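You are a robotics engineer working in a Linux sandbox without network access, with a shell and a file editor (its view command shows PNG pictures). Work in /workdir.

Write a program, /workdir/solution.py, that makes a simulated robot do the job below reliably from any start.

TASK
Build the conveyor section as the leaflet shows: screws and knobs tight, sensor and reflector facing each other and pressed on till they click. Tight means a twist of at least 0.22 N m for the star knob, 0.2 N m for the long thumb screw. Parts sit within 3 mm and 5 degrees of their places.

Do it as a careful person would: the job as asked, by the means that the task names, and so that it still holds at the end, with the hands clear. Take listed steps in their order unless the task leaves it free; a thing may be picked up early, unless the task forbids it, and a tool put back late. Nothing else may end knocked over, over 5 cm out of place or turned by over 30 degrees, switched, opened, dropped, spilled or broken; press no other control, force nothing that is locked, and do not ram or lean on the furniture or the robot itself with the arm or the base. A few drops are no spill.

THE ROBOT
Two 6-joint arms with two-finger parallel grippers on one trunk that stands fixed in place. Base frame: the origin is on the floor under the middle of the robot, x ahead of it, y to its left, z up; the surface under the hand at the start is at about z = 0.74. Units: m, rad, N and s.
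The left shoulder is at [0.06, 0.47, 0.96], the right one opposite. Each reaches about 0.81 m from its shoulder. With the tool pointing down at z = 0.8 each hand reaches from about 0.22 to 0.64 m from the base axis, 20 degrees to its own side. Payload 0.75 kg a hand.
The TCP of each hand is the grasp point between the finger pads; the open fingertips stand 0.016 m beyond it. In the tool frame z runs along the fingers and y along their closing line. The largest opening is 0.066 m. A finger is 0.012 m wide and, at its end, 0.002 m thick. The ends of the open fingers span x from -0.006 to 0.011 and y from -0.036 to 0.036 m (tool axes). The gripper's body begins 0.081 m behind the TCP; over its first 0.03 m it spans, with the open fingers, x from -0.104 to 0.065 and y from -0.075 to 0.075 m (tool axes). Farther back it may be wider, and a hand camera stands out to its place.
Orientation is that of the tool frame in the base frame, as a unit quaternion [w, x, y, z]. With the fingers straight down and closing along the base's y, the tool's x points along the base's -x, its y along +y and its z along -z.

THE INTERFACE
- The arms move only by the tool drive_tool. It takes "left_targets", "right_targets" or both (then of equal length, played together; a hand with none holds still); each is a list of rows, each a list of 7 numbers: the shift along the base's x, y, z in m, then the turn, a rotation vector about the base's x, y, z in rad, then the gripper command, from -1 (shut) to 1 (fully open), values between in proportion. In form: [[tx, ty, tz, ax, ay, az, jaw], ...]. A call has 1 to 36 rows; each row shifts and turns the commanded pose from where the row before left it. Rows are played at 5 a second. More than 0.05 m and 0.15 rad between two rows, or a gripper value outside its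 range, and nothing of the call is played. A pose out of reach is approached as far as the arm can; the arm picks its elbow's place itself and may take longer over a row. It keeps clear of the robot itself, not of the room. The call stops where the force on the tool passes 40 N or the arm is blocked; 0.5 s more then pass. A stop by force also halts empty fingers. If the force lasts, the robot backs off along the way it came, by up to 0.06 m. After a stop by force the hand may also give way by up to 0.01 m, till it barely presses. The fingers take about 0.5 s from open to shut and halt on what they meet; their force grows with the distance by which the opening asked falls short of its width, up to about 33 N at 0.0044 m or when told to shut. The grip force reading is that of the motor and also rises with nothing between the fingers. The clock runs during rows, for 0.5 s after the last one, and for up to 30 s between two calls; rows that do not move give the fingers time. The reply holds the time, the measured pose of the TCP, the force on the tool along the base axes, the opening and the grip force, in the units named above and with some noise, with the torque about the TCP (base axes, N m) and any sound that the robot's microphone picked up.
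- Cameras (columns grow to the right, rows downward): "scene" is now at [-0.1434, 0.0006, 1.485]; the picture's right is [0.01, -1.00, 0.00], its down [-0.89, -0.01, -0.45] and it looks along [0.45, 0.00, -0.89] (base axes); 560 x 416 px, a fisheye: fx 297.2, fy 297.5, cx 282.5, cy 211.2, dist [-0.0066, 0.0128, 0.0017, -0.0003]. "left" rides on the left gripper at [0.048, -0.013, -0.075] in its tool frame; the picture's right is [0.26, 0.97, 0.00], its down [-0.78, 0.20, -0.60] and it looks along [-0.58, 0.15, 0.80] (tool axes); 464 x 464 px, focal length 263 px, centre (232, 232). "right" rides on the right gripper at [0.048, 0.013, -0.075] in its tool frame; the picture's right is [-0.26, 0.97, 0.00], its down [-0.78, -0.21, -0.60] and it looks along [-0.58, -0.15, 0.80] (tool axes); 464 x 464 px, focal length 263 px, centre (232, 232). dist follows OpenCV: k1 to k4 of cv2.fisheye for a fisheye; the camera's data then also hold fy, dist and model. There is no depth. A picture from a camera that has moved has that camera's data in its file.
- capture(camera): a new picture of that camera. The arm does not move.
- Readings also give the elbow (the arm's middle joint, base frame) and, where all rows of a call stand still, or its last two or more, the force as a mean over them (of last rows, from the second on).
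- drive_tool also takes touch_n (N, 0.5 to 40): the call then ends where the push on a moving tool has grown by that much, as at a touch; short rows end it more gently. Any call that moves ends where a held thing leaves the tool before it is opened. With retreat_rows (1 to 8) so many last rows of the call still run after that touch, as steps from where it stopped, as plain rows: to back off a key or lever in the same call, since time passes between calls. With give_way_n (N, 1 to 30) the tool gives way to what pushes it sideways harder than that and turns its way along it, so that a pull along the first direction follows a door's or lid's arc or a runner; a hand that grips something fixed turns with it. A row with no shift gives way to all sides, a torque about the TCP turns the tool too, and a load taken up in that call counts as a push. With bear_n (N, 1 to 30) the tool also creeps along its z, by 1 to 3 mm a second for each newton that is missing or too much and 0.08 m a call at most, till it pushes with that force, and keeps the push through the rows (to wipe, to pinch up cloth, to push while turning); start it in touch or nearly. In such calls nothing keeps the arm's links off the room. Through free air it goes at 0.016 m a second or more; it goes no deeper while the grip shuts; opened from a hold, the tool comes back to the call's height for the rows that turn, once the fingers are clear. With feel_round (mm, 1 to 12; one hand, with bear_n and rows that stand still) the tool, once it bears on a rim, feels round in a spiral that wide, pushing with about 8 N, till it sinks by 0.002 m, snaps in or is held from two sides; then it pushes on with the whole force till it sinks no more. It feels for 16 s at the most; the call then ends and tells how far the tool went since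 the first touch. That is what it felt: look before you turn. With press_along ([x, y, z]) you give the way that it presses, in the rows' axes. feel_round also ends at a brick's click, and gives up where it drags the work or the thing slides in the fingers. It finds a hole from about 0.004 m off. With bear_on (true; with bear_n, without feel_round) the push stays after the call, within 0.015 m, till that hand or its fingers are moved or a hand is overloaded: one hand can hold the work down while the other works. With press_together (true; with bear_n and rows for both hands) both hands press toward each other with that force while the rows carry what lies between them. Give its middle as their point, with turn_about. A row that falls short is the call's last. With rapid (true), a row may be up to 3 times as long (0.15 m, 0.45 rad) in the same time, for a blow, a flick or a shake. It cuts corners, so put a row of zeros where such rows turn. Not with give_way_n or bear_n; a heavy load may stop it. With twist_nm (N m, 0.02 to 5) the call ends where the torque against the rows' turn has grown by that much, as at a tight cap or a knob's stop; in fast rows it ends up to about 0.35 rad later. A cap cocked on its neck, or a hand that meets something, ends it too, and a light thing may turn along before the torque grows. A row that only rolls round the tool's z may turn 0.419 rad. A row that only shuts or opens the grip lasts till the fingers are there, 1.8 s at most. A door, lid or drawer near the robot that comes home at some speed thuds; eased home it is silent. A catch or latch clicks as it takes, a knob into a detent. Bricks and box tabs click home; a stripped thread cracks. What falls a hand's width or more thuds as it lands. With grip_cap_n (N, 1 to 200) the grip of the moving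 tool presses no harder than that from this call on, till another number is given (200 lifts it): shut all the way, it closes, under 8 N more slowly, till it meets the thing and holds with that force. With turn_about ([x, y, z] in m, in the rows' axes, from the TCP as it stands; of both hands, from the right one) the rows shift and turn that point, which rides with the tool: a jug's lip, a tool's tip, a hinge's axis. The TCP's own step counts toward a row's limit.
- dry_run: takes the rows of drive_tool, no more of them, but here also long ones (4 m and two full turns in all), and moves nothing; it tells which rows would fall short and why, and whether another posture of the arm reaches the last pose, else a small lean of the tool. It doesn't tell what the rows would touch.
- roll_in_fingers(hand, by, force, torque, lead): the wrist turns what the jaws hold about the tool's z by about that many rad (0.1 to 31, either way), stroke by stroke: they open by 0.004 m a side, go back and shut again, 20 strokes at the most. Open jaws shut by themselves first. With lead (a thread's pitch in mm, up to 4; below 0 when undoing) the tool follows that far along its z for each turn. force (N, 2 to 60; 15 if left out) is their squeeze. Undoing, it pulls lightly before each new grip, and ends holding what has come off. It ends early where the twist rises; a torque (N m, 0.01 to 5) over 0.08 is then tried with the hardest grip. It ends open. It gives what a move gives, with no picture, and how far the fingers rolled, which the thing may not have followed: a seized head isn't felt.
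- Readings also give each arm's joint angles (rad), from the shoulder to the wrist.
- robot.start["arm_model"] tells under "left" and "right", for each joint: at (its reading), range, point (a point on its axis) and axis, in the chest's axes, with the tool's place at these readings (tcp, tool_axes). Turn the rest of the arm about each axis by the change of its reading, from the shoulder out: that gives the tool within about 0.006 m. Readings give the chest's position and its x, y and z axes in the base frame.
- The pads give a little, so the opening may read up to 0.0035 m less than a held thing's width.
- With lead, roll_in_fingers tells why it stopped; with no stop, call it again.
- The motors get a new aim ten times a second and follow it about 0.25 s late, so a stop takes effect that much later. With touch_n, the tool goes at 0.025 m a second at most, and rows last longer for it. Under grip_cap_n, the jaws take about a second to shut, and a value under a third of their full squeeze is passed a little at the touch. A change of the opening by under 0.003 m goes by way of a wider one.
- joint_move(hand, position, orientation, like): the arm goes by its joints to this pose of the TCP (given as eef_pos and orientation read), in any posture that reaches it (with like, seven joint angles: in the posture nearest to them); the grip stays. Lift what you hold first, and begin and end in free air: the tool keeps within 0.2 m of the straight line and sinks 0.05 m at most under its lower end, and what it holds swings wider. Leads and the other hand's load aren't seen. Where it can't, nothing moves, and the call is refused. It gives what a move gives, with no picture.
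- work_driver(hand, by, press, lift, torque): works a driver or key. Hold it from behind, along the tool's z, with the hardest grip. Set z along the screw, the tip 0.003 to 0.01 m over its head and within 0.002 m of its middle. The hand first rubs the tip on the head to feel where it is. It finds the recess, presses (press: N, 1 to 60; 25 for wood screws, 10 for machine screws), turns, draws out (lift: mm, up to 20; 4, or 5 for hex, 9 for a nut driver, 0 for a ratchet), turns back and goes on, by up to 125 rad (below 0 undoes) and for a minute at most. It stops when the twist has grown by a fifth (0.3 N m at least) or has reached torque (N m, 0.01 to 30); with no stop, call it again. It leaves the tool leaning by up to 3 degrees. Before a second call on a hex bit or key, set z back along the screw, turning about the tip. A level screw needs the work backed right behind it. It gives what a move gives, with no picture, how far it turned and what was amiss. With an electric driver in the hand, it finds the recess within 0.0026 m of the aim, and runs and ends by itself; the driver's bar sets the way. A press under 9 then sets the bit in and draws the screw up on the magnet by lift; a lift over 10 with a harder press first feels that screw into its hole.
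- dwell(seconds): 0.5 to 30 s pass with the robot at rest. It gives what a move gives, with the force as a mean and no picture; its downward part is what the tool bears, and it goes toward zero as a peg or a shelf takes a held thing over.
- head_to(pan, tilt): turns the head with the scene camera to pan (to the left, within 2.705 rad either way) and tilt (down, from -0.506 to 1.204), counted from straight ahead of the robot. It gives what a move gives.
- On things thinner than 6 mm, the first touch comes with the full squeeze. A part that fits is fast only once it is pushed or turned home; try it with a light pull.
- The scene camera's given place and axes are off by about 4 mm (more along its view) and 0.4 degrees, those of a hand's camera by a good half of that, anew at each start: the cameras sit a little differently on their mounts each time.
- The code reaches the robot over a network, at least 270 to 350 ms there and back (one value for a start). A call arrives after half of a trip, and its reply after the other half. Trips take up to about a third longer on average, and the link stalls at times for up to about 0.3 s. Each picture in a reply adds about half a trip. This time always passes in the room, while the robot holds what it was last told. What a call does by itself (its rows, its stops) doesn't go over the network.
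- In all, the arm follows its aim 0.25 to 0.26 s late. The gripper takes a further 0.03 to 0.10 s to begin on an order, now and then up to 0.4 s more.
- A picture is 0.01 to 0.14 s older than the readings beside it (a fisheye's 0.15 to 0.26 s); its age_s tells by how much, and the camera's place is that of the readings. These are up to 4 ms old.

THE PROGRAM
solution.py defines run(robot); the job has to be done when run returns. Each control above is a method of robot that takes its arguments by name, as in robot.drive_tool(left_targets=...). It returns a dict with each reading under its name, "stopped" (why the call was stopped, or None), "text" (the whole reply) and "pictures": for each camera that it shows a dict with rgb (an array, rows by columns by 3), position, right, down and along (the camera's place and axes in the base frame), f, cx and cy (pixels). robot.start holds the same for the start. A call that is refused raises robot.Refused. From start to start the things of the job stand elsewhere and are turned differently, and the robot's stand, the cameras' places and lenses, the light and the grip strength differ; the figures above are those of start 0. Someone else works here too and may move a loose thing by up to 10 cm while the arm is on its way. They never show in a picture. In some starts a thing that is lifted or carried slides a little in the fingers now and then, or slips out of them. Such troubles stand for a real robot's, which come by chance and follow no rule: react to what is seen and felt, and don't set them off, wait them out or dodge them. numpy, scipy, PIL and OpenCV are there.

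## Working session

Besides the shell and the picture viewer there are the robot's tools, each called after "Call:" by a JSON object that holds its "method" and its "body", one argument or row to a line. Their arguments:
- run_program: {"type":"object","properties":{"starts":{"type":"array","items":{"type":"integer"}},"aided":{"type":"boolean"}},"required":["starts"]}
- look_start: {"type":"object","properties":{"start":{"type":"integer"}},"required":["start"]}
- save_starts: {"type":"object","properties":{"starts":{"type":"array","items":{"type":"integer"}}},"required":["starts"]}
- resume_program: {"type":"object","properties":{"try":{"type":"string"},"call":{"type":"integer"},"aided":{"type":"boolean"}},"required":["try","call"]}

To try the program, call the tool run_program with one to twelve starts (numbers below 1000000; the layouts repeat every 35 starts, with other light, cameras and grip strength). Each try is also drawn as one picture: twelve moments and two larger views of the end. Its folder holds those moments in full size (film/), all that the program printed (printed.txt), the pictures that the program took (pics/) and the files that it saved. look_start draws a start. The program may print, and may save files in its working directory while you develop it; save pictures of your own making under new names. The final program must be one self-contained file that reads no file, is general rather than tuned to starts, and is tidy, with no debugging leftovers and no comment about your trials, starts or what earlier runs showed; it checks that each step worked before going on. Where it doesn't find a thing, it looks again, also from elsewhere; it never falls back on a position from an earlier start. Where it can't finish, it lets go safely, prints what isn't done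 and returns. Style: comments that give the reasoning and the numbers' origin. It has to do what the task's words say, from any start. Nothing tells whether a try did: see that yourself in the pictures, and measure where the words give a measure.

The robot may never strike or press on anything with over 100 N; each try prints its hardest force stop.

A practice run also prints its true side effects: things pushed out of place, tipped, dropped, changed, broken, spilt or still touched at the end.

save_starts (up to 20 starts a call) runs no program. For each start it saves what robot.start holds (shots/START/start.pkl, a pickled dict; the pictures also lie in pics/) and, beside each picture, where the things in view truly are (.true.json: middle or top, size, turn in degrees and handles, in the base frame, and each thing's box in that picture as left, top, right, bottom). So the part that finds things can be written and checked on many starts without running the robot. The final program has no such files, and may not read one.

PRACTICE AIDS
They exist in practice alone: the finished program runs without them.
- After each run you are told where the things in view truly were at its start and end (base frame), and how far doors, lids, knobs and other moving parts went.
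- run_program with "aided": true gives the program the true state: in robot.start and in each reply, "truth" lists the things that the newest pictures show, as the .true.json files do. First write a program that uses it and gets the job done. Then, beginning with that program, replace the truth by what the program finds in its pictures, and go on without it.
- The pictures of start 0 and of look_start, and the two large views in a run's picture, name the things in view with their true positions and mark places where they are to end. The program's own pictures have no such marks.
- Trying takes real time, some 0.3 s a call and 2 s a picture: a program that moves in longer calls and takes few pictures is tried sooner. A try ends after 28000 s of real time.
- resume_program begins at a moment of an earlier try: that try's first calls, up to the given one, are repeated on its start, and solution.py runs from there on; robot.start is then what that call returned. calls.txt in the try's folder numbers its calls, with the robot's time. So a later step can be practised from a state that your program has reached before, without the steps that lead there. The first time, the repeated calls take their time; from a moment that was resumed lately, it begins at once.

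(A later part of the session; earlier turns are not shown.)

```bash
cd /workdir && cat src/p5_robot.py src/p6_bench.py
```

```text
# ---------------------------------------------------------------- the arms

OPEN = 0.066
PLANAR = [0, 1, 5]  # the parts of a nudge that keep a thing flat on the table
UNEXPLAINED = np.linalg.inv(spread(0.4, (0.25, 0.25, 0.1)))  # what is left of a frame sighting after calibration


class Trouble(Exception):
    """A step has failed; its caller tries again or reports it."""


def finger_lines(width):
    """The straight edges of both fingers in the tool frame, fitted to hand-camera pictures at six openings."""
    s = Shape(3)
    for m in (-1, 1):
        y = width / MM / 2 + 0.12
        s.path((8.3, m * y, 15.9), (-1.9, m * y, 15.9), (-25.3, m * (y + 6.4), -50))
        s.path((8.3, m * (y + 1), 15.9), (15.25, m * (y + 17.5), -20))
    return s


def finger_solids(width):
    """Corner points (tool frame) of each finger's wedge and of the block that carries it."""
    wedge = [(8.3, 0, 15.9), (-1.9, 0, 15.9), (8.3, 1, 15.9), (-30, 7.7, -63), (21, 31, -50), (21, 5, -50), (-30, 40, -63)]
    block = [(x, y, z) for y in (6, 48) for x, z in ((20, -41), (28, -47), (33, -54), (33, -60), (20, -66), (-12, -70))]
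    return [(np.array(corners) * MM + (0, width / 2, 0)) * (1, m, 1) for m in (-1, 1) for corners in (wedge, block)]


class Arm:
    """One arm. Its joints read a few degrees off, sag and stick; this class takes and gives true poses."""

    def __init__(self, rig, side):
        self.rig, self.side = rig, side
        self.offset = np.zeros(6)  # true joint angles less their readings
        m = SIGN[side]
        self.told_shoulder = np.array([0.06, 0.47 * m, 0.96])
        self.shoulder = self.told_shoulder.copy()  # where it must be for the true joint angles to fit
        self.told_mount = at(47.7, -12.67 * m, -75.25, rot(EZ * (90 - 14.866 * m) * DEG) @ rot(EX * -36.664 * DEG))
        self.mount = self.told_mount  # the camera's true pose in the tool frame
        self.mount_score = 0.4
        self.aim = self.told_joints()  # the joint angles that the commanded pose stands for
        self.jaw = 1.0
        self.thing = None  # the part that it holds
        self.held = self.gripped = None  # that part's pose in the tool frame: as last seen, and as first gripped
        self.origin = None  # where it was taken from
        self.grip_width = 0.0
        self.keenness = 0.6  # the score that a true fit reaches with this camera in this light
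        self.trim = np.zeros((6, 2))  # per joint: corrections to the modelled sag and friction
        self.trim_spread = np.tile(np.diag([4e-3, 2e-3]) ** 2, (6, 1, 1))

    # -- what is read

    def reading(self, name):
        return np.array(self.rig.last[f"{self.side}_{name}"], float)

    def told_joints(self):
        """Joint readings, sharpened with the TCP reading, which has one more decimal."""
        m = -SIGN[self.side]
        q = self.reading("joint angles")[[0, 1, 3, 4, 5, 6]] * (m, 1, 1, m, 1, m)
        T, J = forward(self.told_shoulder, q)
        w, x, y, z = self.reading("orientation")
        told = pose(Rotation.from_quat([x, y, z, w]).as_matrix(), self.reading("eef_pos"))
        scale = np.repeat([1 / 5e-5, 1 / 6e-4], 3)
        A = np.vstack([J * scale[:, None], np.eye(6) / 4e-4])
        return q + np.linalg.lstsq(A, np.r_[gap(told, T) * scale, np.zeros(6)], rcond=None)[0]

    def joints(self):
        return self.told_joints() + self.offset

    def tool(self):
        return forward(self.shoulder, self.joints())[0]

    def stretch(self, T):
        """Distance from shoulder to wrist; the straight arm has 0.606 m."""
        return norm(T[:3, 3] - HAND * T[:3, 2] - self.shoulder)

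    def azimuth(self, point):
        return math.atan2(point[1] - self.shoulder[1], point[0] - self.shoulder[0])

    def width(self):
        return float(self.reading("gripper_width"))

    def look(self):
        view = View(self.rig.call("capture", camera=self.side)["pictures"][self.side])
        view.told_joints = inverse(self.told_shoulder, view.T @ inv(self.told_mount))
        view.side, view.width = self.side, self.width()
        self.place_view(view)
        for solid in finger_solids(view.width):
            corners = view.pixels(carry(view.tool, solid)).clip(-2000, 2500)
            cv2.fillConvexPoly(view.blind, cv2.convexHull(corners.astype(np.int32)), 1)
        view.blind = cv2.dilate(view.blind, np.ones((7, 7), np.uint8))
        return view

    def place_view(self, view):
        view.tool = forward(self.shoulder, view.told_joints + self.offset)[0]
        view.T = view.tool @ self.mount

    def find_mount(self, view):
        """Finds how the camera sits on the hand from where the fingers appear in its picture."""
        lines, blind = finger_lines(view.width), view.blind
        view.blind, view.T = np.zeros_like(blind), self.told_mount
        grid = np.arange(-3, 3.1, 0.75) * MM
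        slides = np.array([(x, y, z) for x in grid for y in grid for z in grid[::2] * 1.3])
        best = slides[np.argmax(view.agreement(lines.points + slides[:, None], lines.tangents))]
        eye = self.told_mount[:3, 3]
        lines.points = lines.points - eye  # so that the fit turns about the camera
        found = fit(view, lines, pose(p=eye + best), spread(1.7, 0.2), pose(p=eye), (5, 3, 2, 1.5, 1.0, 1.0))
        if found.score > self.mount_score:
            self.mount, self.mount_score = inv(found.T @ pose(p=-eye)) @ self.told_mount, found.score
        view.blind = blind
        self.place_view(view)

    # -- moving

    def lag(self, q, way):
        """How far the aim must lie beyond q for the joints to get there going this way (-1 to 1 each).
        Sag and friction are from slow to-and-fro moves at three reaches."""
        T = forward(self.shoulder, q)[0]
        out = norm((T[:3, 3] - 0.12 * T[:3, 2] - self.shoulder)[:2])
        sag = np.array([0, -0.041 * out, -0.0085, 0, 0, 0])
        friction = np.array([0.002 + 0.007 * out, 0.029 * out, 0.0085, 0.0015, 0.001, 0.0035])
        return sag + self.trim[:, 0] + way * (friction + self.trim[:, 1])

    def learn_lag(self, before, way):
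        """A Kalman step on the trims from where the joints came to rest in free air."""
        q = self.told_joints()
        way = np.where(np.abs(q - before) > 0.002, np.where(np.abs(way) == 1, way, np.sign(q - before)), way)
        surprise = self.aim - q - self.lag(q + self.offset, way)
        self.trim_spread += np.diag([0.7e-3, 0.2e-3]) ** 2
        for j in np.flatnonzero(np.abs(way) == 1):
            h = np.array([1, way[j]])
            gain = self.trim_spread[j] @ h / (h @ self.trim_spread[j] @ h + 0.003 ** 2)
            self.trim[j] += gain * np.clip(surprise[j], -0.02, 0.02)
            self.trim_spread[j] -= np.outer(gain, h @ self.trim_spread[j])

    def reset_aim(self):
        """Takes the load off the arm and makes the commanded pose known again, by a joint move to where it is."""
        q = self.joints()
        aim = q - self.offset + self.lag(q, 0)
        T = forward(self.told_shoulder, aim)[0]
        x, y, z, w = Rotation.from_matrix(T[:3, :3]).as_quat()
        m = -SIGN[self.side]
        try:
            self.rig.call("joint_move", hand=self.side, position=T[:3, 3].tolist(), orientation=[w, x, y, z],
                          like=np.insert(aim * (m, 1, 1, m, 1, m), 2, 0).tolist())
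            self.aim = aim
        except Trouble:  # close to the robot's own body only rows are allowed
            self.follow([q], free=False)

    def rows(self, path):
        """Rows that lead through these true joint angles, with sag and friction allowed for."""
        rows, last, way = [], self.joints(), np.zeros(6)
        for q in path:
            # A joint that need not move is aimed at the middle of its friction, where it stays put.
            moving = np.abs(q - last) > 0.0012
            way = np.where(moving, np.sign(q - last), way)
            last = np.where(moving, q, last)
            aim = q - self.offset + self.lag(q, way)
            step = gap(forward(self.told_shoulder, aim)[0], forward(self.told_shoulder, self.aim)[0])
            count = math.ceil(max(norm(step[:3]) / 0.049, norm(step[3:]) / 0.147, 1))
            rows += [[*(step / count).tolist(), self.jaw]] * count
            self.aim = aim
        return rows, way

    def play(self, rows, **options):
        """Plays rows and tells why they were stopped, if they were."""
        for k in range(0, len(rows), 36):
            reply = self.rig.call("drive_tool", **{self.side + "_targets": rows[k:k + 36]}, **options)
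            stopped = reply["stopped"] or ("out of reach" if "out of reach" in reply["text"] else None)
            if stopped:
                self.aim = self.told_joints()
                if self.thing and "left the tool" in stopped:
                    raise Trouble(f"the {self.thing.name} slipped out of the fingers")
                return stopped
        return None

    def follow(self, path, free=True, **options):
        before = self.told_joints()
        rows, way = self.rows(path)
        stopped = self.play(rows, **options)
        if free and not stopped:
            self.learn_lag(before, way)
        return stopped

    def line(self, start, goal, speed):
        """Joint angles along a straight line of the tool, easing in and out."""
        d = gap(goal, start)
        count = math.ceil(max(norm(d[:3]) / (speed * 0.2), norm(d[3:]) / 0.1, 1))
        return [inverse(self.shoulder, nudged(start, d * s)) for s in ease(count)]

    def move(self, goal, speed=0.12, **options):
        return self.follow(self.line(self.tool(), goal, speed), **options)

    def settle(self, goal, within=0.8 * MM, tries=4):
        """Corrects a short way until the TCP reads close to the goal."""
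        for _ in range(tries):
            error = gap(goal, self.tool())
            if norm(error[:3]) < within and norm(error[3:]) < 0.5 * DEG:
                break
            self.move(goal)

    def route(self, goal, step):
        """Tool poses from here to the goal along a straight line of the joints (so within their ranges), at an
        evenly changing height. Every second one is the end of a row."""
        start = self.tool()
        a, b = (inverse(self.shoulder, T) for T in (start, goal))
        shares = np.r_[0, ease(math.ceil(max(norm(gap(goal, start)[:3]) / step, np.abs(b - a).max() / 0.125, 1)))]
        shares = np.interp(np.arange(0, len(shares) - 0.9, 0.5), np.arange(len(shares)), shares)
        poses = [forward(self.shoulder, a + (b - a) * s)[0] for s in shares]
        return [at_height(T, start[2, 3] * (1 - s) + goal[2, 3] * s) for T, s in zip(poses, shares)]

    def set_jaws(self, width):
        """The opening that the fingers take during the next rows."""
        self.jaw = float(np.clip(2 * width / OPEN - 1, -1, 1))

    def grip(self, width):
        self.set_jaws(width)
        self.play([[0] * 6 + [self.jaw]])
        return self.width()

    def holds(self):
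        """A grip that has gone slack is given a moment, to see whether the fingers close on the part again."""
        if self.thing and self.reading("finger_force") < 8:
            self.rig.call("dwell", seconds=1.0)
        return self.thing is not None and self.width() > self.grip_width - 0.005

    def roll(self, to, step=0.42, **options):
        """Turns the last joint alone to this angle."""
        turn = to - self.offset[5] - self.aim[5]
        count = max(1, math.ceil(abs(turn) / step))
        axis = forward(self.told_shoulder, self.aim)[0][:3, 2]
        self.aim = self.aim + np.eye(6)[5] * turn
        return self.play([[0, 0, 0, *(axis * turn / count).tolist(), self.jaw]] * count, rapid=step > 0.147, **options)

    def twist(self):
        """The torque against a forward roll, less the wrist's own friction (it reads 0.07 N m when turning freely)."""
        return float(-self.reading("ft_torque") @ self.tool()[:3, 2]) - 0.07

    def bear_round(self, wanted):
        """Rolls on in small steps until the wanted twist is borne, and gives the highest twist. Sliding fingers
        bite best where a knob's lobes spread them, which comes round every 0.63 rad, but they also walk off sideways."""
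        self.reset_aim()
        start, gripped, highest = self.joints()[5], self.tool(), 0.0
        for turn in np.arange(0.03, 0.7, 0.035):
            self.roll(start + turn, 0.12)
            highest = max(highest, self.twist())
            say("     bear %.3f %.2f" % (self.joints()[5] - start, self.twist()), mmdeg(gap(self.tool(), gripped))[:2])
            if highest >= wanted or norm(gap(self.tool(), gripped)[:2]) > 3 * MM:
                break
        return highest

    def tug(self):
        """A light pull upward; tells whether the held part comes along. One that is fast gives by 2 mm at most."""
        self.reset_aim()
        low = self.tool()
        self.follow([inverse(self.shoulder, raised(low, z * MM)) for z in (4, 8, 8)], free=False)
        rise = gap(self.tool(), low)[2]
        say("   tug %.1f" % (rise / MM), self.reading("wrist_force"))
        self.reset_aim()
        return rise > 3.5 * MM


def ease(count):
    """Shares of a move at the end of each row: full rows in the middle, shorter ones at both ends."""
    steps = np.ones(count) if count < 3 else np.r_[0.5, np.ones(count - 1), 0.4, 0.1]
    return np.cumsum(steps) / steps.sum()


class Rig:
    """Both arms, and a least-squares estimate of their errors from all sightings of the frame.
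    Each arm has nine unknowns (six joint offsets and its shoulder's place); the frame has three
    for each spell in which it stood still."""

    def __init__(self, robot):
        self.robot, self.last = robot, robot.start
        self.arms = {side: Arm(self, side) for side in SIGN}
        self.spells, self.sightings = [], []
        self.doubt = None
        self.heard = ""  # all sounds since this was last cleared

    def call(self, name, **arguments):
        try:
            reply = getattr(self.robot, name)(**arguments)
        except self.robot.Refused as refusal:
            raise Trouble(f"a move was refused ({refusal})") from None
        self.last = {**self.last, **reply}
        self.heard += f" {reply.get('heard') or ''}"
        return reply

    @property
    def frame(self):
        return self.spells[-1]["pose"]

    def frame_moved(self, shift, turn, to=None):
        """Begins a new spell: the frame is now within these deviations of the given pose, or of its last."""
        self.spells.append(dict(pose=self.frame if to is None else to, expected=to,
                                weight=np.diag(np.array([shift, shift, turn]) ** -2)))
        self.solve()

    def effects(self, arm, told_joints, spell):
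        """The camera's pose, and how the unknowns nudge the frame as seen by it against its estimate."""
        tool, J = forward(arm.shoulder, told_joints + arm.offset)
        lever = np.eye(6)
        lever[:3, 3:] = np.cross(np.eye(3), self.spells[spell]["pose"][:3, 3] - tool[:3, 3]).T
< truncated lines 306-369 >
...1, -110, -140)
            if z == -81 or x in xs[[0, -1]] or y in ys[[0, -1]]]
    body += [(x, y, -68) for x in (38, 52) for y in (-30, -15, 0, 15, 30)]
    body += [(x, y, z) for x in (-35, 35) for y in (-35, 35) for z in (-175, -215)]  # the wrist
    return np.array(fingers) * MM, np.array(body) * MM


def clearance(points, solids, least=0.02):
    """The least distance of the points from the table, the deck and the solids (shape, pose), up to a limit."""
    least = min(least, points[:, 2].min() - TABLE, np.linalg.norm((points[:, ::2] - DECK).clip(0), axis=1).min())
    for shape, T in solids:
        local = carry(inv(T), points)
        near = ((local > shape.bounds[0] - least) & (local < shape.bounds[1] + least)).all(1)
        if near.any():
            least = min(least, shape.distance(local[near]).min())
    return least


def hand_clearance(T, width, solids):
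    """How far the hand at T stays from the solids; its body has to keep 6 mm more than its fingers."""
    fingers, body = hand_points(round(width / MM))
    return min(clearance(carry(T, fingers), solids), clearance(carry(T, body), solids, 0.026) - 0.006)


def viewpoint(arm, point, distance, yaw=0.0, lean=0.0, tip=0.0):
    """A tool pose that shows the point above the fingers in the picture. The tool leans away
    from the shoulder at least by lean, and further if it cannot reach otherwise."""
    for lean in np.arange(lean, 60 * DEG, 3 * DEG):
        R = rot(EZ * arm.azimuth(point)) @ rot(EY * -lean) @ rot(EX * tip) @ rot(EZ * yaw) @ DOWN
        sight = unit([-0.27, 0.1 * SIGN[arm.side], 1])
        T = pose(R, point - R @ (sight * distance + arm.mount[:3, 3]))
        if arm.stretch(T) < 0.585:
            break
    return T


class Bench:
    """What is known of the things on the table, and the looking that keeps it true."""

    def __init__(self, rig):
        self.rig, self.arms, self.things = rig, list(rig.arms.values()), []
        self.busy = None  # the arm that is out over the table
        self.head_fix = np.eye(4)  # takes what the head's camera sees to where the hands find it
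        self.top = None  # the cells of the bench's top

    def solids(self, without=None):
        for thing in self.things:
            if thing.seat is not None:
                thing.T = self.rig.frame @ thing.seat
        frame = [(FRAME, self.rig.frame)] if self.rig.spells else []
        return frame + [(t.shape, t.T) for t in self.things if t is not without]

    def nearest_arm(self, point):
        return min(self.arms, key=lambda arm: norm(arm.shoulder - point) - 0.03 * (arm is self.busy))

    def go(self, arm, goal):
        """Takes the hand to a pose, rising only where something is in the way. A part is carried low and slowly."""
        solids, start = self.solids(arm.thing), arm.tool()
        points = np.vstack(hand_points(round(max(arm.width(), (arm.jaw + 1) / 2 * OPEN) / MM)))
        steps = arm.route(goal, 0.024 if arm.thing else 0.04)
        floors = np.array([T[2, 3] for T in steps])
        if arm.thing:
            points = np.vstack([points, carry(arm.held, arm.thing.shape.skin)])
            floors[1:-1] = floors.min()

        def clear(T):
            # The arm trails its rows, so the middle of a way needs more room than its ends. 21 mm clear the empty rack.
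            room = min(0.021, 0.002 + 0.3 * min(norm(T[:3, 3] - end[:3, 3]) for end in (start, goal)))
            return clearance(carry(T, points), solids, 0.022) > room

        needs = np.array([floors[0]] + [next((z for z in np.arange(floor, 1.15, 0.008) if clear(at_height(T, z))), np.inf)
                                        for T, floor in zip(steps[1:], floors[1:])])
        if np.isinf(needs).any():
            raise Trouble(f"the {arm.side} arm found no clear way")
        # Rows cut corners, so the hand is up a row before each obstacle and stays up for a row after it.
        apart = np.abs(np.subtract.outer(*[np.arange(len(steps))] * 2))
        heights = (needs - 0.02 * (apart - 2 * (needs > floors)).clip(0)).max(1)
        over = [at_height(T, z) for T, z in zip(steps, heights)]
        up, down = (arm.line(A, B, 0.12) if abs(A[2, 3] - B[2, 3]) > 0.003 else [] for A, B in ((start, over[0]), (over[-1], goal)))
        stopped = arm.follow(up + [inverse(arm.shoulder, T) for T in over[2::2]] + down)
        if stopped:
            raise Trouble(f"the {arm.side} arm was stopped on its way ({stopped})")

    def park(self, arm):
        self.go(arm, pose(rot(EZ * 0.5 * SIGN[arm.side]) @ DOWN, (0.3, 0.6 * SIGN[arm.side], 1.0)))

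    def use(self, arm):
        """Only one arm is out over the table at a time."""
        if self.busy not in (None, arm):
            self.park(self.busy)
        self.busy = arm

    def look(self, arm, without=None):
        view = arm.look()
        view.screens = self.solids(without)
        return view

    def look_at(self, kind, T, distance, arm=None, yaw=0.0):
        """A hand picture of a place. Long parts get to lie across the picture, where the fingers hide none of them."""
        centre = carry(T, kind.shape.middle)
        arm = arm or self.nearest_arm(centre)
        if kind in (RAIL, ROLLER, STOP):
            yaw += np.clip(wrap(2 * (heading(T) - arm.azimuth(centre)) + math.pi * (kind is not STOP)) / 2, -1.1, 1.1)
        self.use(arm)
        if not arm.thing:
            arm.set_jaws(OPEN)
        self.go(arm, viewpoint(arm, centre, distance, yaw))
        return self.look(arm)

    def overview(self, pan=0.0, tilt=0.85):
        """The whole bench from the head, with the arms out of the way."""
        self.use(None)
        self.rig.call("head_to", pan=pan, tilt=tilt)
        self.rig.call("dwell", seconds=0.5)
        view = View(self.rig.call("capture", camera="scene")["pictures"]["scene"])
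        view.T = self.head_fix @ view.T
        return Overview(view)

    # -- the frame

    def find_frame(self):
        """Finds the leaflet, which is in the way of the hands, and the frame."""
        for pan, tilt in ((0, 0.85), (0.25, 1.0), (-0.25, 0.7)):
            sight = self.overview(pan, tilt)
            leaflet = sight.find_large(LEAFLET, 0.77, range(-40, 41, 2))
            if leaflet.score > 0.5:  # true fits score over 0.6
                self.things = [t for t in self.things if t.kind is not LEAFLET] + [Thing(LEAFLET, leaflet.T)]
                sight.view.blind |= sight.silhouette(LEAFLET.shape, leaflet.T)
            frame = sight.find_large(BASE, 0.48, range(0, 360, 3))
            self.rig.note("scene frame", sight.view, frame, Thing(BASE, frame.T))
            if frame.score > 0.38:  # true fits score over 0.45, false ones about 0.3
                self.rig.frame_moved(0.01, 0.02, flat(*frame.T[:2, 3], heading(frame.T)))
                return
        raise Trouble("the frame was not found")

    def sight_frame(self, view, least=None):
        """Finds the frame in a hand picture and feeds it to the filter. Gives its pose as seen, or None."""
        rig = self.rig
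        prior = rig.frame_prior(view)
        deviation = np.sqrt(np.diag(np.linalg.inv(prior)))
        if deviation[3:5].max() > 0.7 * DEG:
            starts = search_aim(view, FRAME, rig.frame)
        elif deviation[:2].max() > 2.5 * MM:
            starts = search(view, FRAME, rig.frame, 2.5 * deviation[:2].max(), np.linspace(-2.5, 2.5, 9) * deviation[5])
        else:
            starts = [rig.frame]
        fits = [fit(view, FRAME, T, prior, rig.frame, (8, 6, 4, 3, 2, 1.5, 1.5)) for T in starts]
        found = max(fits, key=lambda f: f.score, default=Fit(None))
        rig.note("frame", view, found, None)
        view.frame_score = found.score
        if found.count < 40 and deviation[:2].max() < 2.5 * MM:  # it is all but hidden, and was seen a moment ago
            return rig.frame
        if found.count < 40 or found.score < (least or 0.65 * rig.arms[view.side].keenness):
            return None
        seen = inv(view.T) @ found.T
        rig.absorb(view, found)
        return view.T @ seen

    def calibrate(self, arm):
        """Looks at the frame from several sides, which shows how far each joint reads off."""
        self.use(arm)
        scores = []
        for yaw, lean, tip, distance in ((0, 15, 0, 0.32), (-55, 25, 15, 0.27), (55, 5, -15, 0.27), (0, 0, 0, 0.22),
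                                         (30, 25, 0, 0.3), (-30, 10, 0, 0.3), (0, 30, 0, 0.35)):
            self.go(arm, viewpoint(arm, carry(self.rig.frame, (0, 0, 0.04)), distance, yaw * DEG, lean * DEG, tip * DEG))
            view = self.look(arm)
            arm.find_mount(view)
            if self.sight_frame(view, 0.44) is not None:  # true fits score 0.48 to 0.85
                scores.append(view.frame_score)
            if len(scores) == 4:
                arm.keenness = np.mean(scores)
                return
        raise Trouble(f"the {arm.side} hand camera could not make out the frame")

    def check_frame(self):
        """Looks at the frame from above. If it is not where it was, it is sought close by, and then from the head."""
        for attempt in range(3):
            view = self.look_at(BASE, self.rig.frame, 0.26 + 0.03 * attempt, self.busy)
            if self.sight_frame(view) is not None:
                return
            self.rig.frame_moved(0.015, 0.06)
            if self.sight_frame(view) is not None:
                return
            if attempt == 1:
                self.find_frame()
        raise Trouble("the frame could not be made out")

    # -- the loose parts

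    def missing(self, kind):
        return STOCK[kind][0] - sum(t.kind is kind for t in self.things)

    def take_stock(self, view, strictness=1.2):
        """Notes the missing parts that a hand picture shows whole: the large ones first, and the best fits first."""
        sight = Overview(view, self.top)
        sight.account_for(view.screens)
        self.rig.note("stock", view, Fit(None), None)
        near = grown(self.top, 5) & (np.linalg.norm(level(GRID, 0) - view.T[:3, 3], axis=2) < 0.48)
        for large in (True, False):
            finds = [(kind, found) for kind in STOCK if self.missing(kind) and (kind.shape.size > 0.1) == large
                     for found in sight.find(kind, self.missing(kind) + 2, near)]
            while finds:
                merits = [sight.merit(kind, found) / STOCK[kind][1] * (self.missing(kind) > 0) for kind, found in finds]
                kind, found = finds.pop(np.argmax(merits))
                say("   merit %.2f" % max(merits), kind.name, carry(found.T, kind.shape.middle)[:2], "score %.2f" % found.score)
                if max(merits) < strictness:
                    break
                self.things.append(Thing(kind, found.T))
                sight.account_for([(kind.shape, found.T)])
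                view.screens = view.screens + [(kind.shape, found.T)]

    def seek(self, kinds):
        """Looks closely wherever the head sees something that might be a missing part. What is still missing
        is sought again from other sides, all over the bench, and less and less strictly."""
        for yaw, strictness in ((0.0, 1.5), (0.8, 1.2), (-0.8, 0.85)):
            if not any(self.missing(kind) for kind in kinds):
                break
            sight = self.overview()
            self.top = sight.bench
            reach = np.min([np.linalg.norm(GRID - arm.shoulder[:2], axis=2) for arm in self.arms], 0) < 0.8
            for kind in kinds:
                sight.account_for(self.solids())
                for guess in sight.guesses(kind, 2 * STOCK[kind][0] + 3, grown(self.top, 5) & reach):
                    sight.account_for(self.solids())
                    if self.missing(kind) and sight.tint(kind, guess) > 0.15:
                        say("guess", kind.name, guess[:2, 3], "%.2f" % sight.tint(kind, guess))
                        self.take_stock(self.look_at(kind, guess, 0.22 + 0.45 * kind.shape.size, yaw=yaw), strictness)
            for y, x in product((-0.5, -0.3, -0.1, 0.1, 0.3, 0.5), (0.33, 0.48, 0.63)) if yaw > 0 else ():
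                if any(self.missing(kind) for kind in kinds if kind is not BLOCK):
                    say("sweep", x, y, [k.name for k in kinds if self.missing(k)])
                    self.take_stock(self.look_at(KNOB, flat(x, y), 0.33), strictness)

    def locate(self, view, thing, span, turns):
        """Fits a lying part near where it is thought to be; tells whether it is there."""
        if thing.kind is ROLLER and thing.seat is not None:  # its slot tells more than its shiny sides
            seen = self.sight_frame(view)
            thing.T = (self.rig.frame if seen is None else seen) @ thing.seat
            fits = [fit(view, thing.shape, thing.T, spread(0.7, 0.3), reaches=(3, 2, 1.5, 1.5))]
        else:
            fits = [fit(view, thing.shape, T, thing.kind.freedom(span), reaches=(4, 3, 2, 1.5, 1.5))
                    for rest in thing.kind.rests(thing.T) for T in search(view, thing.shape, rest, span, turns, 6)]
        found = max(fits, key=lambda f: f.score, default=Fit(None))
        self.rig.note(thing.name, view, found, thing)
        if found.score < 0.5 * self.rig.arms[view.side].keenness:
            return False
        thing.T = found.T
        if thing.seat is not None:
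            thing.seat = inv(self.rig.frame) @ found.T
        return True

    def inspect(self, thing, arm=None):
        """Looks at a part from above, to learn just how it lies. If it is gone, looks round the place for it."""
        view = self.look_at(thing.kind, thing.T, 0.17 + 0.3 * thing.shape.size, arm)
        turns = np.arange(0, 360 / thing.kind.turns, 8) if thing.kind.turns != 2 else np.arange(-6, 7, 2)
        if not self.locate(view, thing, 0.012, turns * DEG):
            self.lose(thing)

    def lose(self, thing):
        self.things.remove(thing)
        self.take_stock(self.look_at(KNOB, flat(*thing.centre[:2]), 0.36))
        raise Trouble(f"the {thing.name} is no longer where it was")

    def blocked(self):
        """The cells that are off the bench or taken by things that are not known, such as the rollers' rack."""
        sight = self.overview()
        sight.account_for(self.solids(), 3)
        return sight.blocked()

    def free_places(self, thing, kept_clear):
        """Poses in which a part would lie on free bench, each with a cost that is higher if it is cramped."""
        kind, places = thing.kind, []
        free = ~(self.blocked() | cells_under(self.solids(thing)) | kept_clear)
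        for yaw in np.arange(0, 180, {RAIL: 10, KNOB: 180, STOP: 30}.get(kind, 45)) * DEG:
            fits, roomy = (overlap(free, grown(footprint(kind, yaw), cells))[::3, ::3] > 0.999 for cells in (5, 7))
            for half in (0, math.pi)[:1 + (kind.turns == 1)]:
                T = kind.lying(0, 0, yaw + half)
                places += [(0.1 * (not wide), shifted(T, (*point, 0))) for point, wide in zip(GRID[::3, ::3][fits], roomy[fits])]
        return places
```

```bash
cd /workdir && sed -n 300,349p src/p5_robot.py; sed -n 1,24p src/p6_bench.py; cat src/p7_hands.py
```

```text
    def effects(self, arm, told_joints, spell):
        """The camera's pose, and how the unknowns nudge the frame as seen by it against its estimate."""
        tool, J = forward(arm.shoulder, told_joints + arm.offset)
        lever = np.eye(6)
        lever[:3, 3:] = np.cross(np.eye(3), self.spells[spell]["pose"][:3, 3] - tool[:3, 3]).T
        H, k = np.zeros((6, 18 + 3 * len(self.spells))), 9 * (arm.side == "right")
        H[:, k:k + 9] = np.c_[lever @ J, np.eye(6, 3)]
        H[PLANAR, 18 + 3 * spell + np.arange(3)] = -1
        return tool @ arm.mount, H

    def frame_prior(self, view):
        H = self.effects(self.arms[view.side], view.told_joints, len(self.spells) - 1)[1]
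        return np.linalg.inv(H @ self.doubt @ H.T + UNEXPLAINED)

    def absorb(self, view, found):
        weight = found.sureness @ np.linalg.inv(np.eye(6) + UNEXPLAINED @ found.sureness)
        self.sightings.append((self.arms[view.side], view.told_joints, len(self.spells) - 1,
                               inv(view.T) @ found.T, weight))
        self.solve()
        self.arms[view.side].place_view(view)

    def solve(self):
        unknowns = np.eye(18 + 3 * len(self.spells))
        for _ in range(4):
            terms = []  # (residual, its derivative by the unknowns, weight)
            for k, arm in zip((0, 9), self.arms.values()):
                # Seen in practice: the wrist joints read off by degrees, the others by under one,
                # and in front of the shoulder the TCP still lies within a few millimetres of its reading.
                terms.append((arm.offset, unknowns[k:k + 6], np.diag((np.array([1, 0.6, 0.7, 3, 3, 3]) * DEG) ** -2)))
                ahead = pose(DOWN, (0.45, arm.told_shoulder[1], 0.8))
                T, J = forward(arm.shoulder, inverse(arm.told_shoulder, ahead) + arm.offset)
                terms.append((gap(T, ahead)[:3], np.c_[J[:3], np.eye(3)] @ unknowns[k:k + 9], np.eye(3) / 0.005 ** 2))
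            for k, spell in enumerate(self.spells):
                H, expected = unknowns[18 + 3 * k:21 + 3 * k], spell["expected"]
                if expected is None:
                    H, expected = H - unknowns[15 + 3 * k:18 + 3 * k], self.spells[k - 1]["pose"]
                terms.append((gap(spell["pose"], expected)[PLANAR], H, spell["weight"]))
            for arm, told_joints, k, seen, weight in self.sightings:
                camera, H = self.effects(arm, told_joints, k)
                terms.append((gap(camera @ seen, self.spells[k]["pose"]), H, weight))
            self.doubt = np.linalg.inv(sum(H.T @ W @ H for _, H, W in terms))
            step = -self.doubt @ sum(H.T @ W @ r for r, H, W in terms)
            for k, arm in zip((0, 9), self.arms.values()):
                arm.offset, arm.shoulder = arm.offset + step[k:k + 6], arm.shoulder + step[k + 6:k + 9]
            for spell, (x, y, turn) in zip(self.spells, step[18:].reshape(-1, 3)):
                spell["pose"] = nudged(spell["pose"], np.array([x, y, 0, 0, 0, turn]))
            if np.abs(step).max() < 2e-4:
                break


# ---------------------------------------------------------------- moving about and looking

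SPARE = 0.012  # how much wider than a part the fingers come down
DECK = np.array([0.212, 0.833])  # front and top of the deck under the arms, with the berth that dry_run shows it is given


@lru_cache(maxsize=None)
def hand_points(width_mm):
    """Points on the fingers, and a coarser grid on the gripper's body and camera, in the tool frame."""
    fingers = []
    for m in (-1, 1):
        for z in np.arange(16, -64, -5.0):
            back = 16 - z
            for x, y in ((8.3 + 0.25 * back, 0), (8.3 + 0.2 * back, 1 + 0.46 * back),
                         (-2 - 0.36 * back, 0.1 * back), (-2 - 0.3 * back, 1 + 0.46 * back)):
                fingers.append((x, m * (width_mm / 2 + y), z))
        fingers += [(x, m * (width_mm / 2 + y), z) for y in (8, 20, 33, 46) for x, z in ((22, -43), (33, -56))]
    xs, ys = np.linspace(-104, 65, 13), np.linspace(-75, 75, 11)
    body = [(x, y, z) for x in xs for y in ys for z in (-81, -110, -140)
            if z == -81 or x in xs[[0, -1]] or y in ys[[0, -1]]]
    body += [(x, y, -68) for x in (38, 52) for y in (-30, -15, 0, 15, 30)]
    body += [(x, y, z) for x in (-35, 35) for y in (-35, 35) for z in (-175, -215)]  # the wrist
    return np.array(fingers) * MM, np.array(body) * MM

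# ---------------------------------------------------------------- picking and placing

# approach: the tool's pose in the frame of the part as it lies; opening: of the fingers as they come down.
Way = namedtuple("Way", "cost approach opening")
Plan = namedtuple("Plan", "cost arm grasp approach opening")
Origin = namedtuple("Origin", "tool part on_frame")


def strain(arm, T):
    """How awkward a tool pose is for the arm, or None if it cannot take it."""
    reach = arm.stretch(T)
    if not 0.22 < reach < 0.598:
        return None
    q = inverse(arm.shoulder, T)
    if (np.minimum(q - JOINT_LOW, JOINT_HIGH - q) < (0.15, 0.04, 0.15, 0.15, 0.15, 0.15)).any() or abs(q[3]) > 1.9 or q[4] < 0.25:
        return None
    return ((angle_between(T[:3, 2], -EZ) / 0.6) ** 2 + (max(reach - 0.57, 0) / 0.025) ** 2 + (q[5] / 4) ** 2
            + (max(q[1] - 1.07, 0) / 0.08) ** 2)


def easiest(arm, options, solids, limit=np.inf):
    """Of options (tool pose, opening, cost) the easiest that the hand can come down to, as (cost, index), or None."""
    ranked = []
    for k, (T, _, extra) in enumerate(options):
        low = strain(arm, T) if extra + (angle_between(T[:3, 2], -EZ) / 0.6) ** 2 < limit else None
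        high = None if low is None else strain(arm, raised(T, 0.035))
        if high is not None:
            ranked.append((max(low, high) + extra, k))
    best = None
    for cost, k in sorted(ranked):
        if cost < limit:
            T, opening, _ = options[k]
            room = hand_clearance(T, opening, solids)
            if room > 1.5 * MM:
                room = min([room] + [hand_clearance(raised(T, up), opening, solids) for up in (0.012, 0.025, 0.04)])
            cost += max(0.0, 1 - room / 0.005)
            if room > 1.5 * MM and cost < limit:
                limit, best = cost, (cost, k)
    return best


def approaches(kind, T, grasp):
    """The ways to come at a lying part for a grasp, as options for easiest(). Far out, or beside something,
    the hand may have to come askew; the closing fingers then swivel the part on the table."""
    if kind is ROLLER:
        T = righted(kind, T)
    axis, rolls = {ROLLER: (EX, range(-36, 37, 6)), SCREW: (EZ, range(-36, 37, 6)), RAIL: (EX, range(-24, 25, 12)),
                   STOP: (EY, range(-24, 25, 12)), KNOB: (EZ, range(0, 360, 24))}.get(kind, (EZ, [0]))
    pads, options = carry(T @ grasp.tool, PAD), []
    for roll, skew in product(rolls, grasp.skews):
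        tool = T @ pose(rot(axis * roll * DEG)) @ grasp.tool
        if kind in (RAIL, STOP):
            tool = shifted(tool, pads - carry(tool, PAD))
        tool = swivelled(tool, carry(tool, PAD), EZ * skew * DEG)
        for spare in (SPARE, 0.007):
            opening = min(grasp.width + spare + abs(skew) * 0.55 * MM, OPEN)
            tips = carry(tool, [(x, m * (opening / 2 + MM), 0.016) for x in (-0.002, 0.008) for m in (-1, 1)])
            # A shallower grip keeps the tips off the table.
            lift = np.clip(TABLE + 0.003 - tips[:, 2].min(), 0, 0.008 if kind is ROLLER else 0.003)
            cost = (abs(skew) + abs(roll) * (kind in (RAIL, STOP))) / 10 + 0.7 * (spare < SPARE) + 200 * lift
            options.append((raised(tool, lift), opening, cost))
    return options


class Station:
    """A pose at which a part is to be taken up or put down, and the easiest ways for the hands to be there."""

    def __init__(self, kind, T, solids, taking):
        self.kind, self.T, self.taking, self.known = kind, T, taking, {}
        self.solids = solids + [(kind.shape, T)] * taking

    def way(self, arm, grasp, limit):
        tried, way = self.known.get((arm, id(grasp)), (0, None))
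        if way is None and limit > tried and norm(self.T[:2, 3] - arm.shoulder[:2]) < 0.82:
            options = (approaches(self.kind, self.T, grasp) if self.taking else
                       [(G @ grasp.tool, grasp.width + SPARE, 0) for G in self.kind.alike(self.T)])
            if choice := easiest(arm, options, self.solids, limit):
                way = Way(choice[0], inv(self.T) @ options[choice[1]][0], options[choice[1]][1])
            self.known[arm, id(grasp)] = limit, way
        return way if way and way.cost < limit else None


class Hands(Bench):
    """The picking up, carrying and setting down of parts."""

    def station(self, thing, T=None, taking=False):
        """Where a part now lies, to take it from, or else the given pose."""
        solids = self.solids(thing)
        return Station(thing.kind, thing.T if T is None else T, solids, taking or T is None)

    def plan(self, start, goal, upright=False, limit=20.0):
        """The easiest way to take a part from one station to another in one grip, or None."""
        best = None
        ends = sorted((start, goal), key=lambda s: -len(s.known))  # what is known already is asked first
        for arm, grasp in product(self.arms, start.kind.grasps):
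            if (upright and grasp.lean) or max(norm(s.T[:2, 3] - arm.shoulder[:2]) for s in ends) > 0.82:
                continue
            one = ends[0].way(arm, grasp, limit - grasp.cost)
            other = one and ends[1].way(arm, grasp, limit - grasp.cost - one.cost)
            if other:
                limit = one.cost + other.cost + grasp.cost
                best = Plan(limit, arm, grasp, *(one if ends[0] is start else other)[1:])
        return best

    def pick(self, thing, plan):
        arm, grasp = plan.arm, plan.grasp
        self.use(arm)
        arm.set_jaws(plan.opening)
        top = carry(thing.T, thing.shape.skin)[:, 2].max()
        rise = top + 0.008 - carry(thing.T @ plan.approach, hand_points(round(plan.opening / MM))[0])[:, 2].min()
        self.go(arm, raised(thing.T @ plan.approach, rise))
        if not self.locate(self.look(arm, thing), thing, 0.003, [0]):
            self.lose(thing)
        goal = thing.T @ plan.approach
        arm.settle(raised(goal, rise))
        if arm.move(goal, speed=0.05):
            raise Trouble(f"the fingers met something on the way down to the {thing.name}")
        arm.settle(goal, 1.5 * MM, 1)
        held = inv(arm.tool()) @ goal @ inv(grasp.tool)
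        between_pads = carry(inv(arm.tool()) @ thing.T @ grasp.tool, PAD) * (1, 0, 1)  # they centre it
        held = shifted(held, between_pads - carry(held @ grasp.tool, PAD))
        reading = arm.grip(0)
        say("  grip %.1f of %.1f" % (reading / MM, grasp.width / MM), mmdeg(gap(arm.tool(), goal)))
        if abs(reading + 0.0015 - grasp.width) > 0.005:
            raise Trouble(f"the grip on the {thing.name} closed to {reading / MM:.0f} mm")
        arm.thing, arm.held, arm.gripped, arm.grip_width = thing, held, held, reading
        arm.origin = Origin(arm.tool(), thing.T, thing.seat is not None)
        thing.seat = None
        arm.move(raised(arm.tool(), 0.02), speed=0.05)
        self.see_held(arm)

    def see_held(self, arm):
        """Measures how a part sits in the fingers. It stays centred between the pads, but can slide and swing."""
        thing = arm.thing
        view = self.look(arm, thing)
        if not arm.holds():
            raise Trouble(f"the {thing.name} slipped out of the fingers")
        axes, pads, expected = view.tool[:3, :3], carry(view.tool, PAD), view.tool @ arm.gripped
        lever = np.eye(6)
        lever[:3, 3:] = -np.cross(np.eye(3), expected[:3, 3] - pads).T
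        tight, loose = (lever.T @ spread(shift, turn, axes) @ lever for shift, turn in
                        (((1, 0.5, 0.4), (0.3, 0.5, 1)), ((4, 0.5, 4), (0.3, 8, 1))))
        found = max((fit(view, thing.shape, T, tight, reaches=(10, 7, 5, 3, 2, 1.5, 1.5))
                     for T in spins(expected, EZ, thing.kind.lobes)), key=lambda f: f.score)
        if thing.kind is KNOB and found.count:  # it is gripped at any turn of its lobes
            arm.gripped = arm.gripped @ pose(rot(EZ * heading(inv(expected) @ found.T)))
        steps = np.arange(-10, 10.1, 1.25) * MM
        slides = np.array([axes @ (x, 0, z) for x in steps for z in steps])
        swings = [swivelled(found.T, pads, axes[:, 1] * swing * DEG) for swing in np.arange(-18, 18.1, 1.5)]

        def worth(f):  # a swing that shows a face edge-on makes several edges match one, so it has to earn its size
            return f.score - 0.01 * abs(gap(f.T, expected)[3:] @ axes[:, 1]) / DEG

        slid = max((fit(view, thing.shape, T, loose, reaches=(4, 3, 2, 1.5, 1.5))
                    for T in best_slides([view], thing.shape, swings, slides, 4) + [found.T]), key=worth)
        thing.T = expected
        say("   slid? %.2f %.2f" % (found.score, slid.score), slid.count, slid.count and mmdeg(gap(inv(view.tool) @ slid.T, arm.gripped)))
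        if worth(slid) > found.score + 0.11 and slid.count > 0.7 * found.count:
            found, arm.gripped = slid, inv(view.tool) @ slid.T
        self.rig.note("held " + thing.name, view, found, thing)
        if found.score > 0.4 * arm.keenness:
            thing.T = found.T
        arm.held = inv(view.tool) @ thing.T
        view.screens = view.screens + [(thing.shape, thing.T)]
        return view

    def best_goal(self, arm, goal):
        """Of the poses that come to the same as the goal, the one that is easiest for the held part."""
        goals = arm.thing.kind.alike(goal)
        options = [(G @ inv(arm.held), arm.grip_width + SPARE, 0) for G in goals]
        choice = easiest(arm, options, self.solids(arm.thing)) or easiest(arm, options, [])
        if not choice:
            raise Trouble(f"the {arm.thing.name} cannot be brought there as it now sits in the fingers")
        return goals[choice[1]]

    def let_go(self, arm, back=0.04 * EZ):
        """Takes the load off the arm first, or it would spring as the fingers open."""
        arm.reset_aim()
        arm.grip(arm.grip_width + SPARE)
        arm.thing = None
        arm.move(shifted(arm.tool(), back), speed=0.06, free=False)
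        arm.reset_aim()

    def set_down(self, arm, tool, goal, on_frame):
        """Lowers the held part, with the tool at about this pose, till it rests as it would at its goal."""
        thing = arm.thing
        self.go(arm, raised(tool, 0.015))
        self.see_held(arm)
        bottom, lowest = (carry(T, thing.shape.skin)[:, 2].min() for T in (goal, tool @ arm.held))
        tool = shifted(tool, np.r_[(carry(goal, thing.shape.middle) - carry(tool @ arm.held, thing.shape.middle))[:2], bottom - lowest])
        arm.settle(raised(tool, 0.006), 1.2 * MM, 2)
        arm.move(raised(tool, -0.004), speed=0.03, free=False)
        say("  set down", mmdeg(gap(arm.tool() @ arm.held, goal)))
        thing.T = righted(thing.kind, shifted(goal, gap(arm.tool(), tool)[:3] * (1, 1, 0)))
        thing.seat = inv(self.rig.frame) @ thing.T if on_frame else None
        self.let_go(arm)

    def shift(self, thing, places, onward=None, limit=20.0):
        """Moves a part to one of the first of these places (cost, pose): the one that it is easiest to take it to and,
        if onward is given, to take it on from with a plan that costs less than the limit. Tells whether there was one."""
        start, tried, best = self.station(thing), [], (np.inf, None, None)
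        for _, T in sorted(places, key=lambda p: p[0]):
            if len(tried) == 100 or 0.2 * len(tried) + 1 > best[0]:
                break
            if all(norm(gap(T, other) * (1, 1, 1, 0.08, 0.08, 0.08)) > 0.03 for other in tried):
                tried.append(T)
                left = min(best[0] - 0.2 * len(tried), 20)
                plan = self.plan(start, self.station(thing, T), limit=left)
                then = plan and (onward(self.station(thing, T, taking=True), min(limit, left - plan.cost)) if onward else plan._replace(cost=0))
                if then:
                    best = (plan.cost + then.cost + 0.2 * len(tried), plan, T)
        _, plan, T = best
        if plan:
            say("shift", thing.name, T[:3, 3], "%.0f" % (heading(T) / DEG), plan.arm.side, "%.2f" % plan.cost, len(tried))
            self.pick(thing, plan)
            goal = self.best_goal(plan.arm, T)
            self.set_down(plan.arm, goal @ inv(plan.arm.held), goal, on_frame=T[2, 3] > TABLE + 0.03)
        return plan is not None

    def fetch(self, thing, seat, upright=False):
        """Gets a part into a hand that can bring it to its seat, if need be by way of places in between."""
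        arm = None
        for hop in range(3):
            self.inspect(thing, arm)
            goal = self.station(thing, self.rig.frame @ seat)
            plan = self.plan(self.station(thing), goal, upright)
            if plan and (plan.cost < 6 or hop):
                break
            places = [(0, self.rig.frame @ rail.seat @ at(x, 0, 22)) for rail in self.things for x in (-128, -55, 55, 128)
                      if thing.kind is KNOB and rail.kind is RAIL and rail.seat is not None]
            places += self.free_places(thing, swept([self.rig.frame], 0.02))
            giver, taker = (self.nearest_arm(point) for point in (thing.centre, goal.T[:3, 3]))
            shared = [(cost + max(norm(T[:2, 3] - giver.shoulder[:2]), norm(T[:2, 3] - taker.shoulder[:2]) + 0.08 * upright, 0.42)
                       + 0.1 * norm(T[:2, 3] - goal.T[:2, 3]) + 9 * (upright and norm(T[:2, 3] - taker.shoulder[:2]) > 0.59), T)
                      for cost, T in places]
            easy = [(cost + abs(norm(T[:2, 3] - giver.shoulder[:2]) - 0.42), T) for cost, T in places]
            if self.shift(thing, shared, lambda start, limit: self.plan(start, goal, upright, limit), plan.cost - 1.5 if plan else 12):
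                arm = taker
            elif plan or not self.shift(thing, easy):
                break
        if plan is None:
            raise Trouble(f"neither hand can bring the {thing.name} to its place")
        say("plan", thing.name, plan.arm.side, "%.2f" % plan.cost, plan.grasp.lean, "%.0f" % (plan.opening / MM))
        self.pick(thing, plan)
        return plan.arm

    def recover(self):
        """After a trouble: puts back what is still held, and gets the hand open and clear."""
        arm = self.busy
        if arm is None:
            return
        thing = arm.thing
        arm.reset_aim()
        if arm.holds() and arm.tug():
            arm.move(raised(arm.tool(), 0.032), speed=0.06, free=False)
            arm.reset_aim()
            return self.set_down(arm, *arm.origin)
        fell, arm.thing = arm.tool(), None
        arm.grip_width = max(arm.width(), arm.grip_width)
        self.let_go(arm)
        if thing:
            self.things.remove(thing)
            self.take_stock(self.look_at(KNOB, flat(*fell[:2, 3]), 0.36))


def righted(kind, T):
    """The same pose of a round part, turned about its axis to the way it is taken to lie."""
    if kind in (ROLLER, SCREW):
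        return max(spins(T, EX if kind is ROLLER else EZ, range(0, 360, 2)), key=lambda S: S[2, :3] @ kind.rest[2, :3])
    return T


def swept(poses, margin):
    """The cells that the frame covers at any of these poses."""
    cells = np.zeros(GRID.shape[:2], bool)
    for T in poses:
        cells |= (np.abs((GRID - T[:2, 3]) @ T[:2, :2]) < FRAME.bounds[1][:2] + margin).all(2)
    return cells
```

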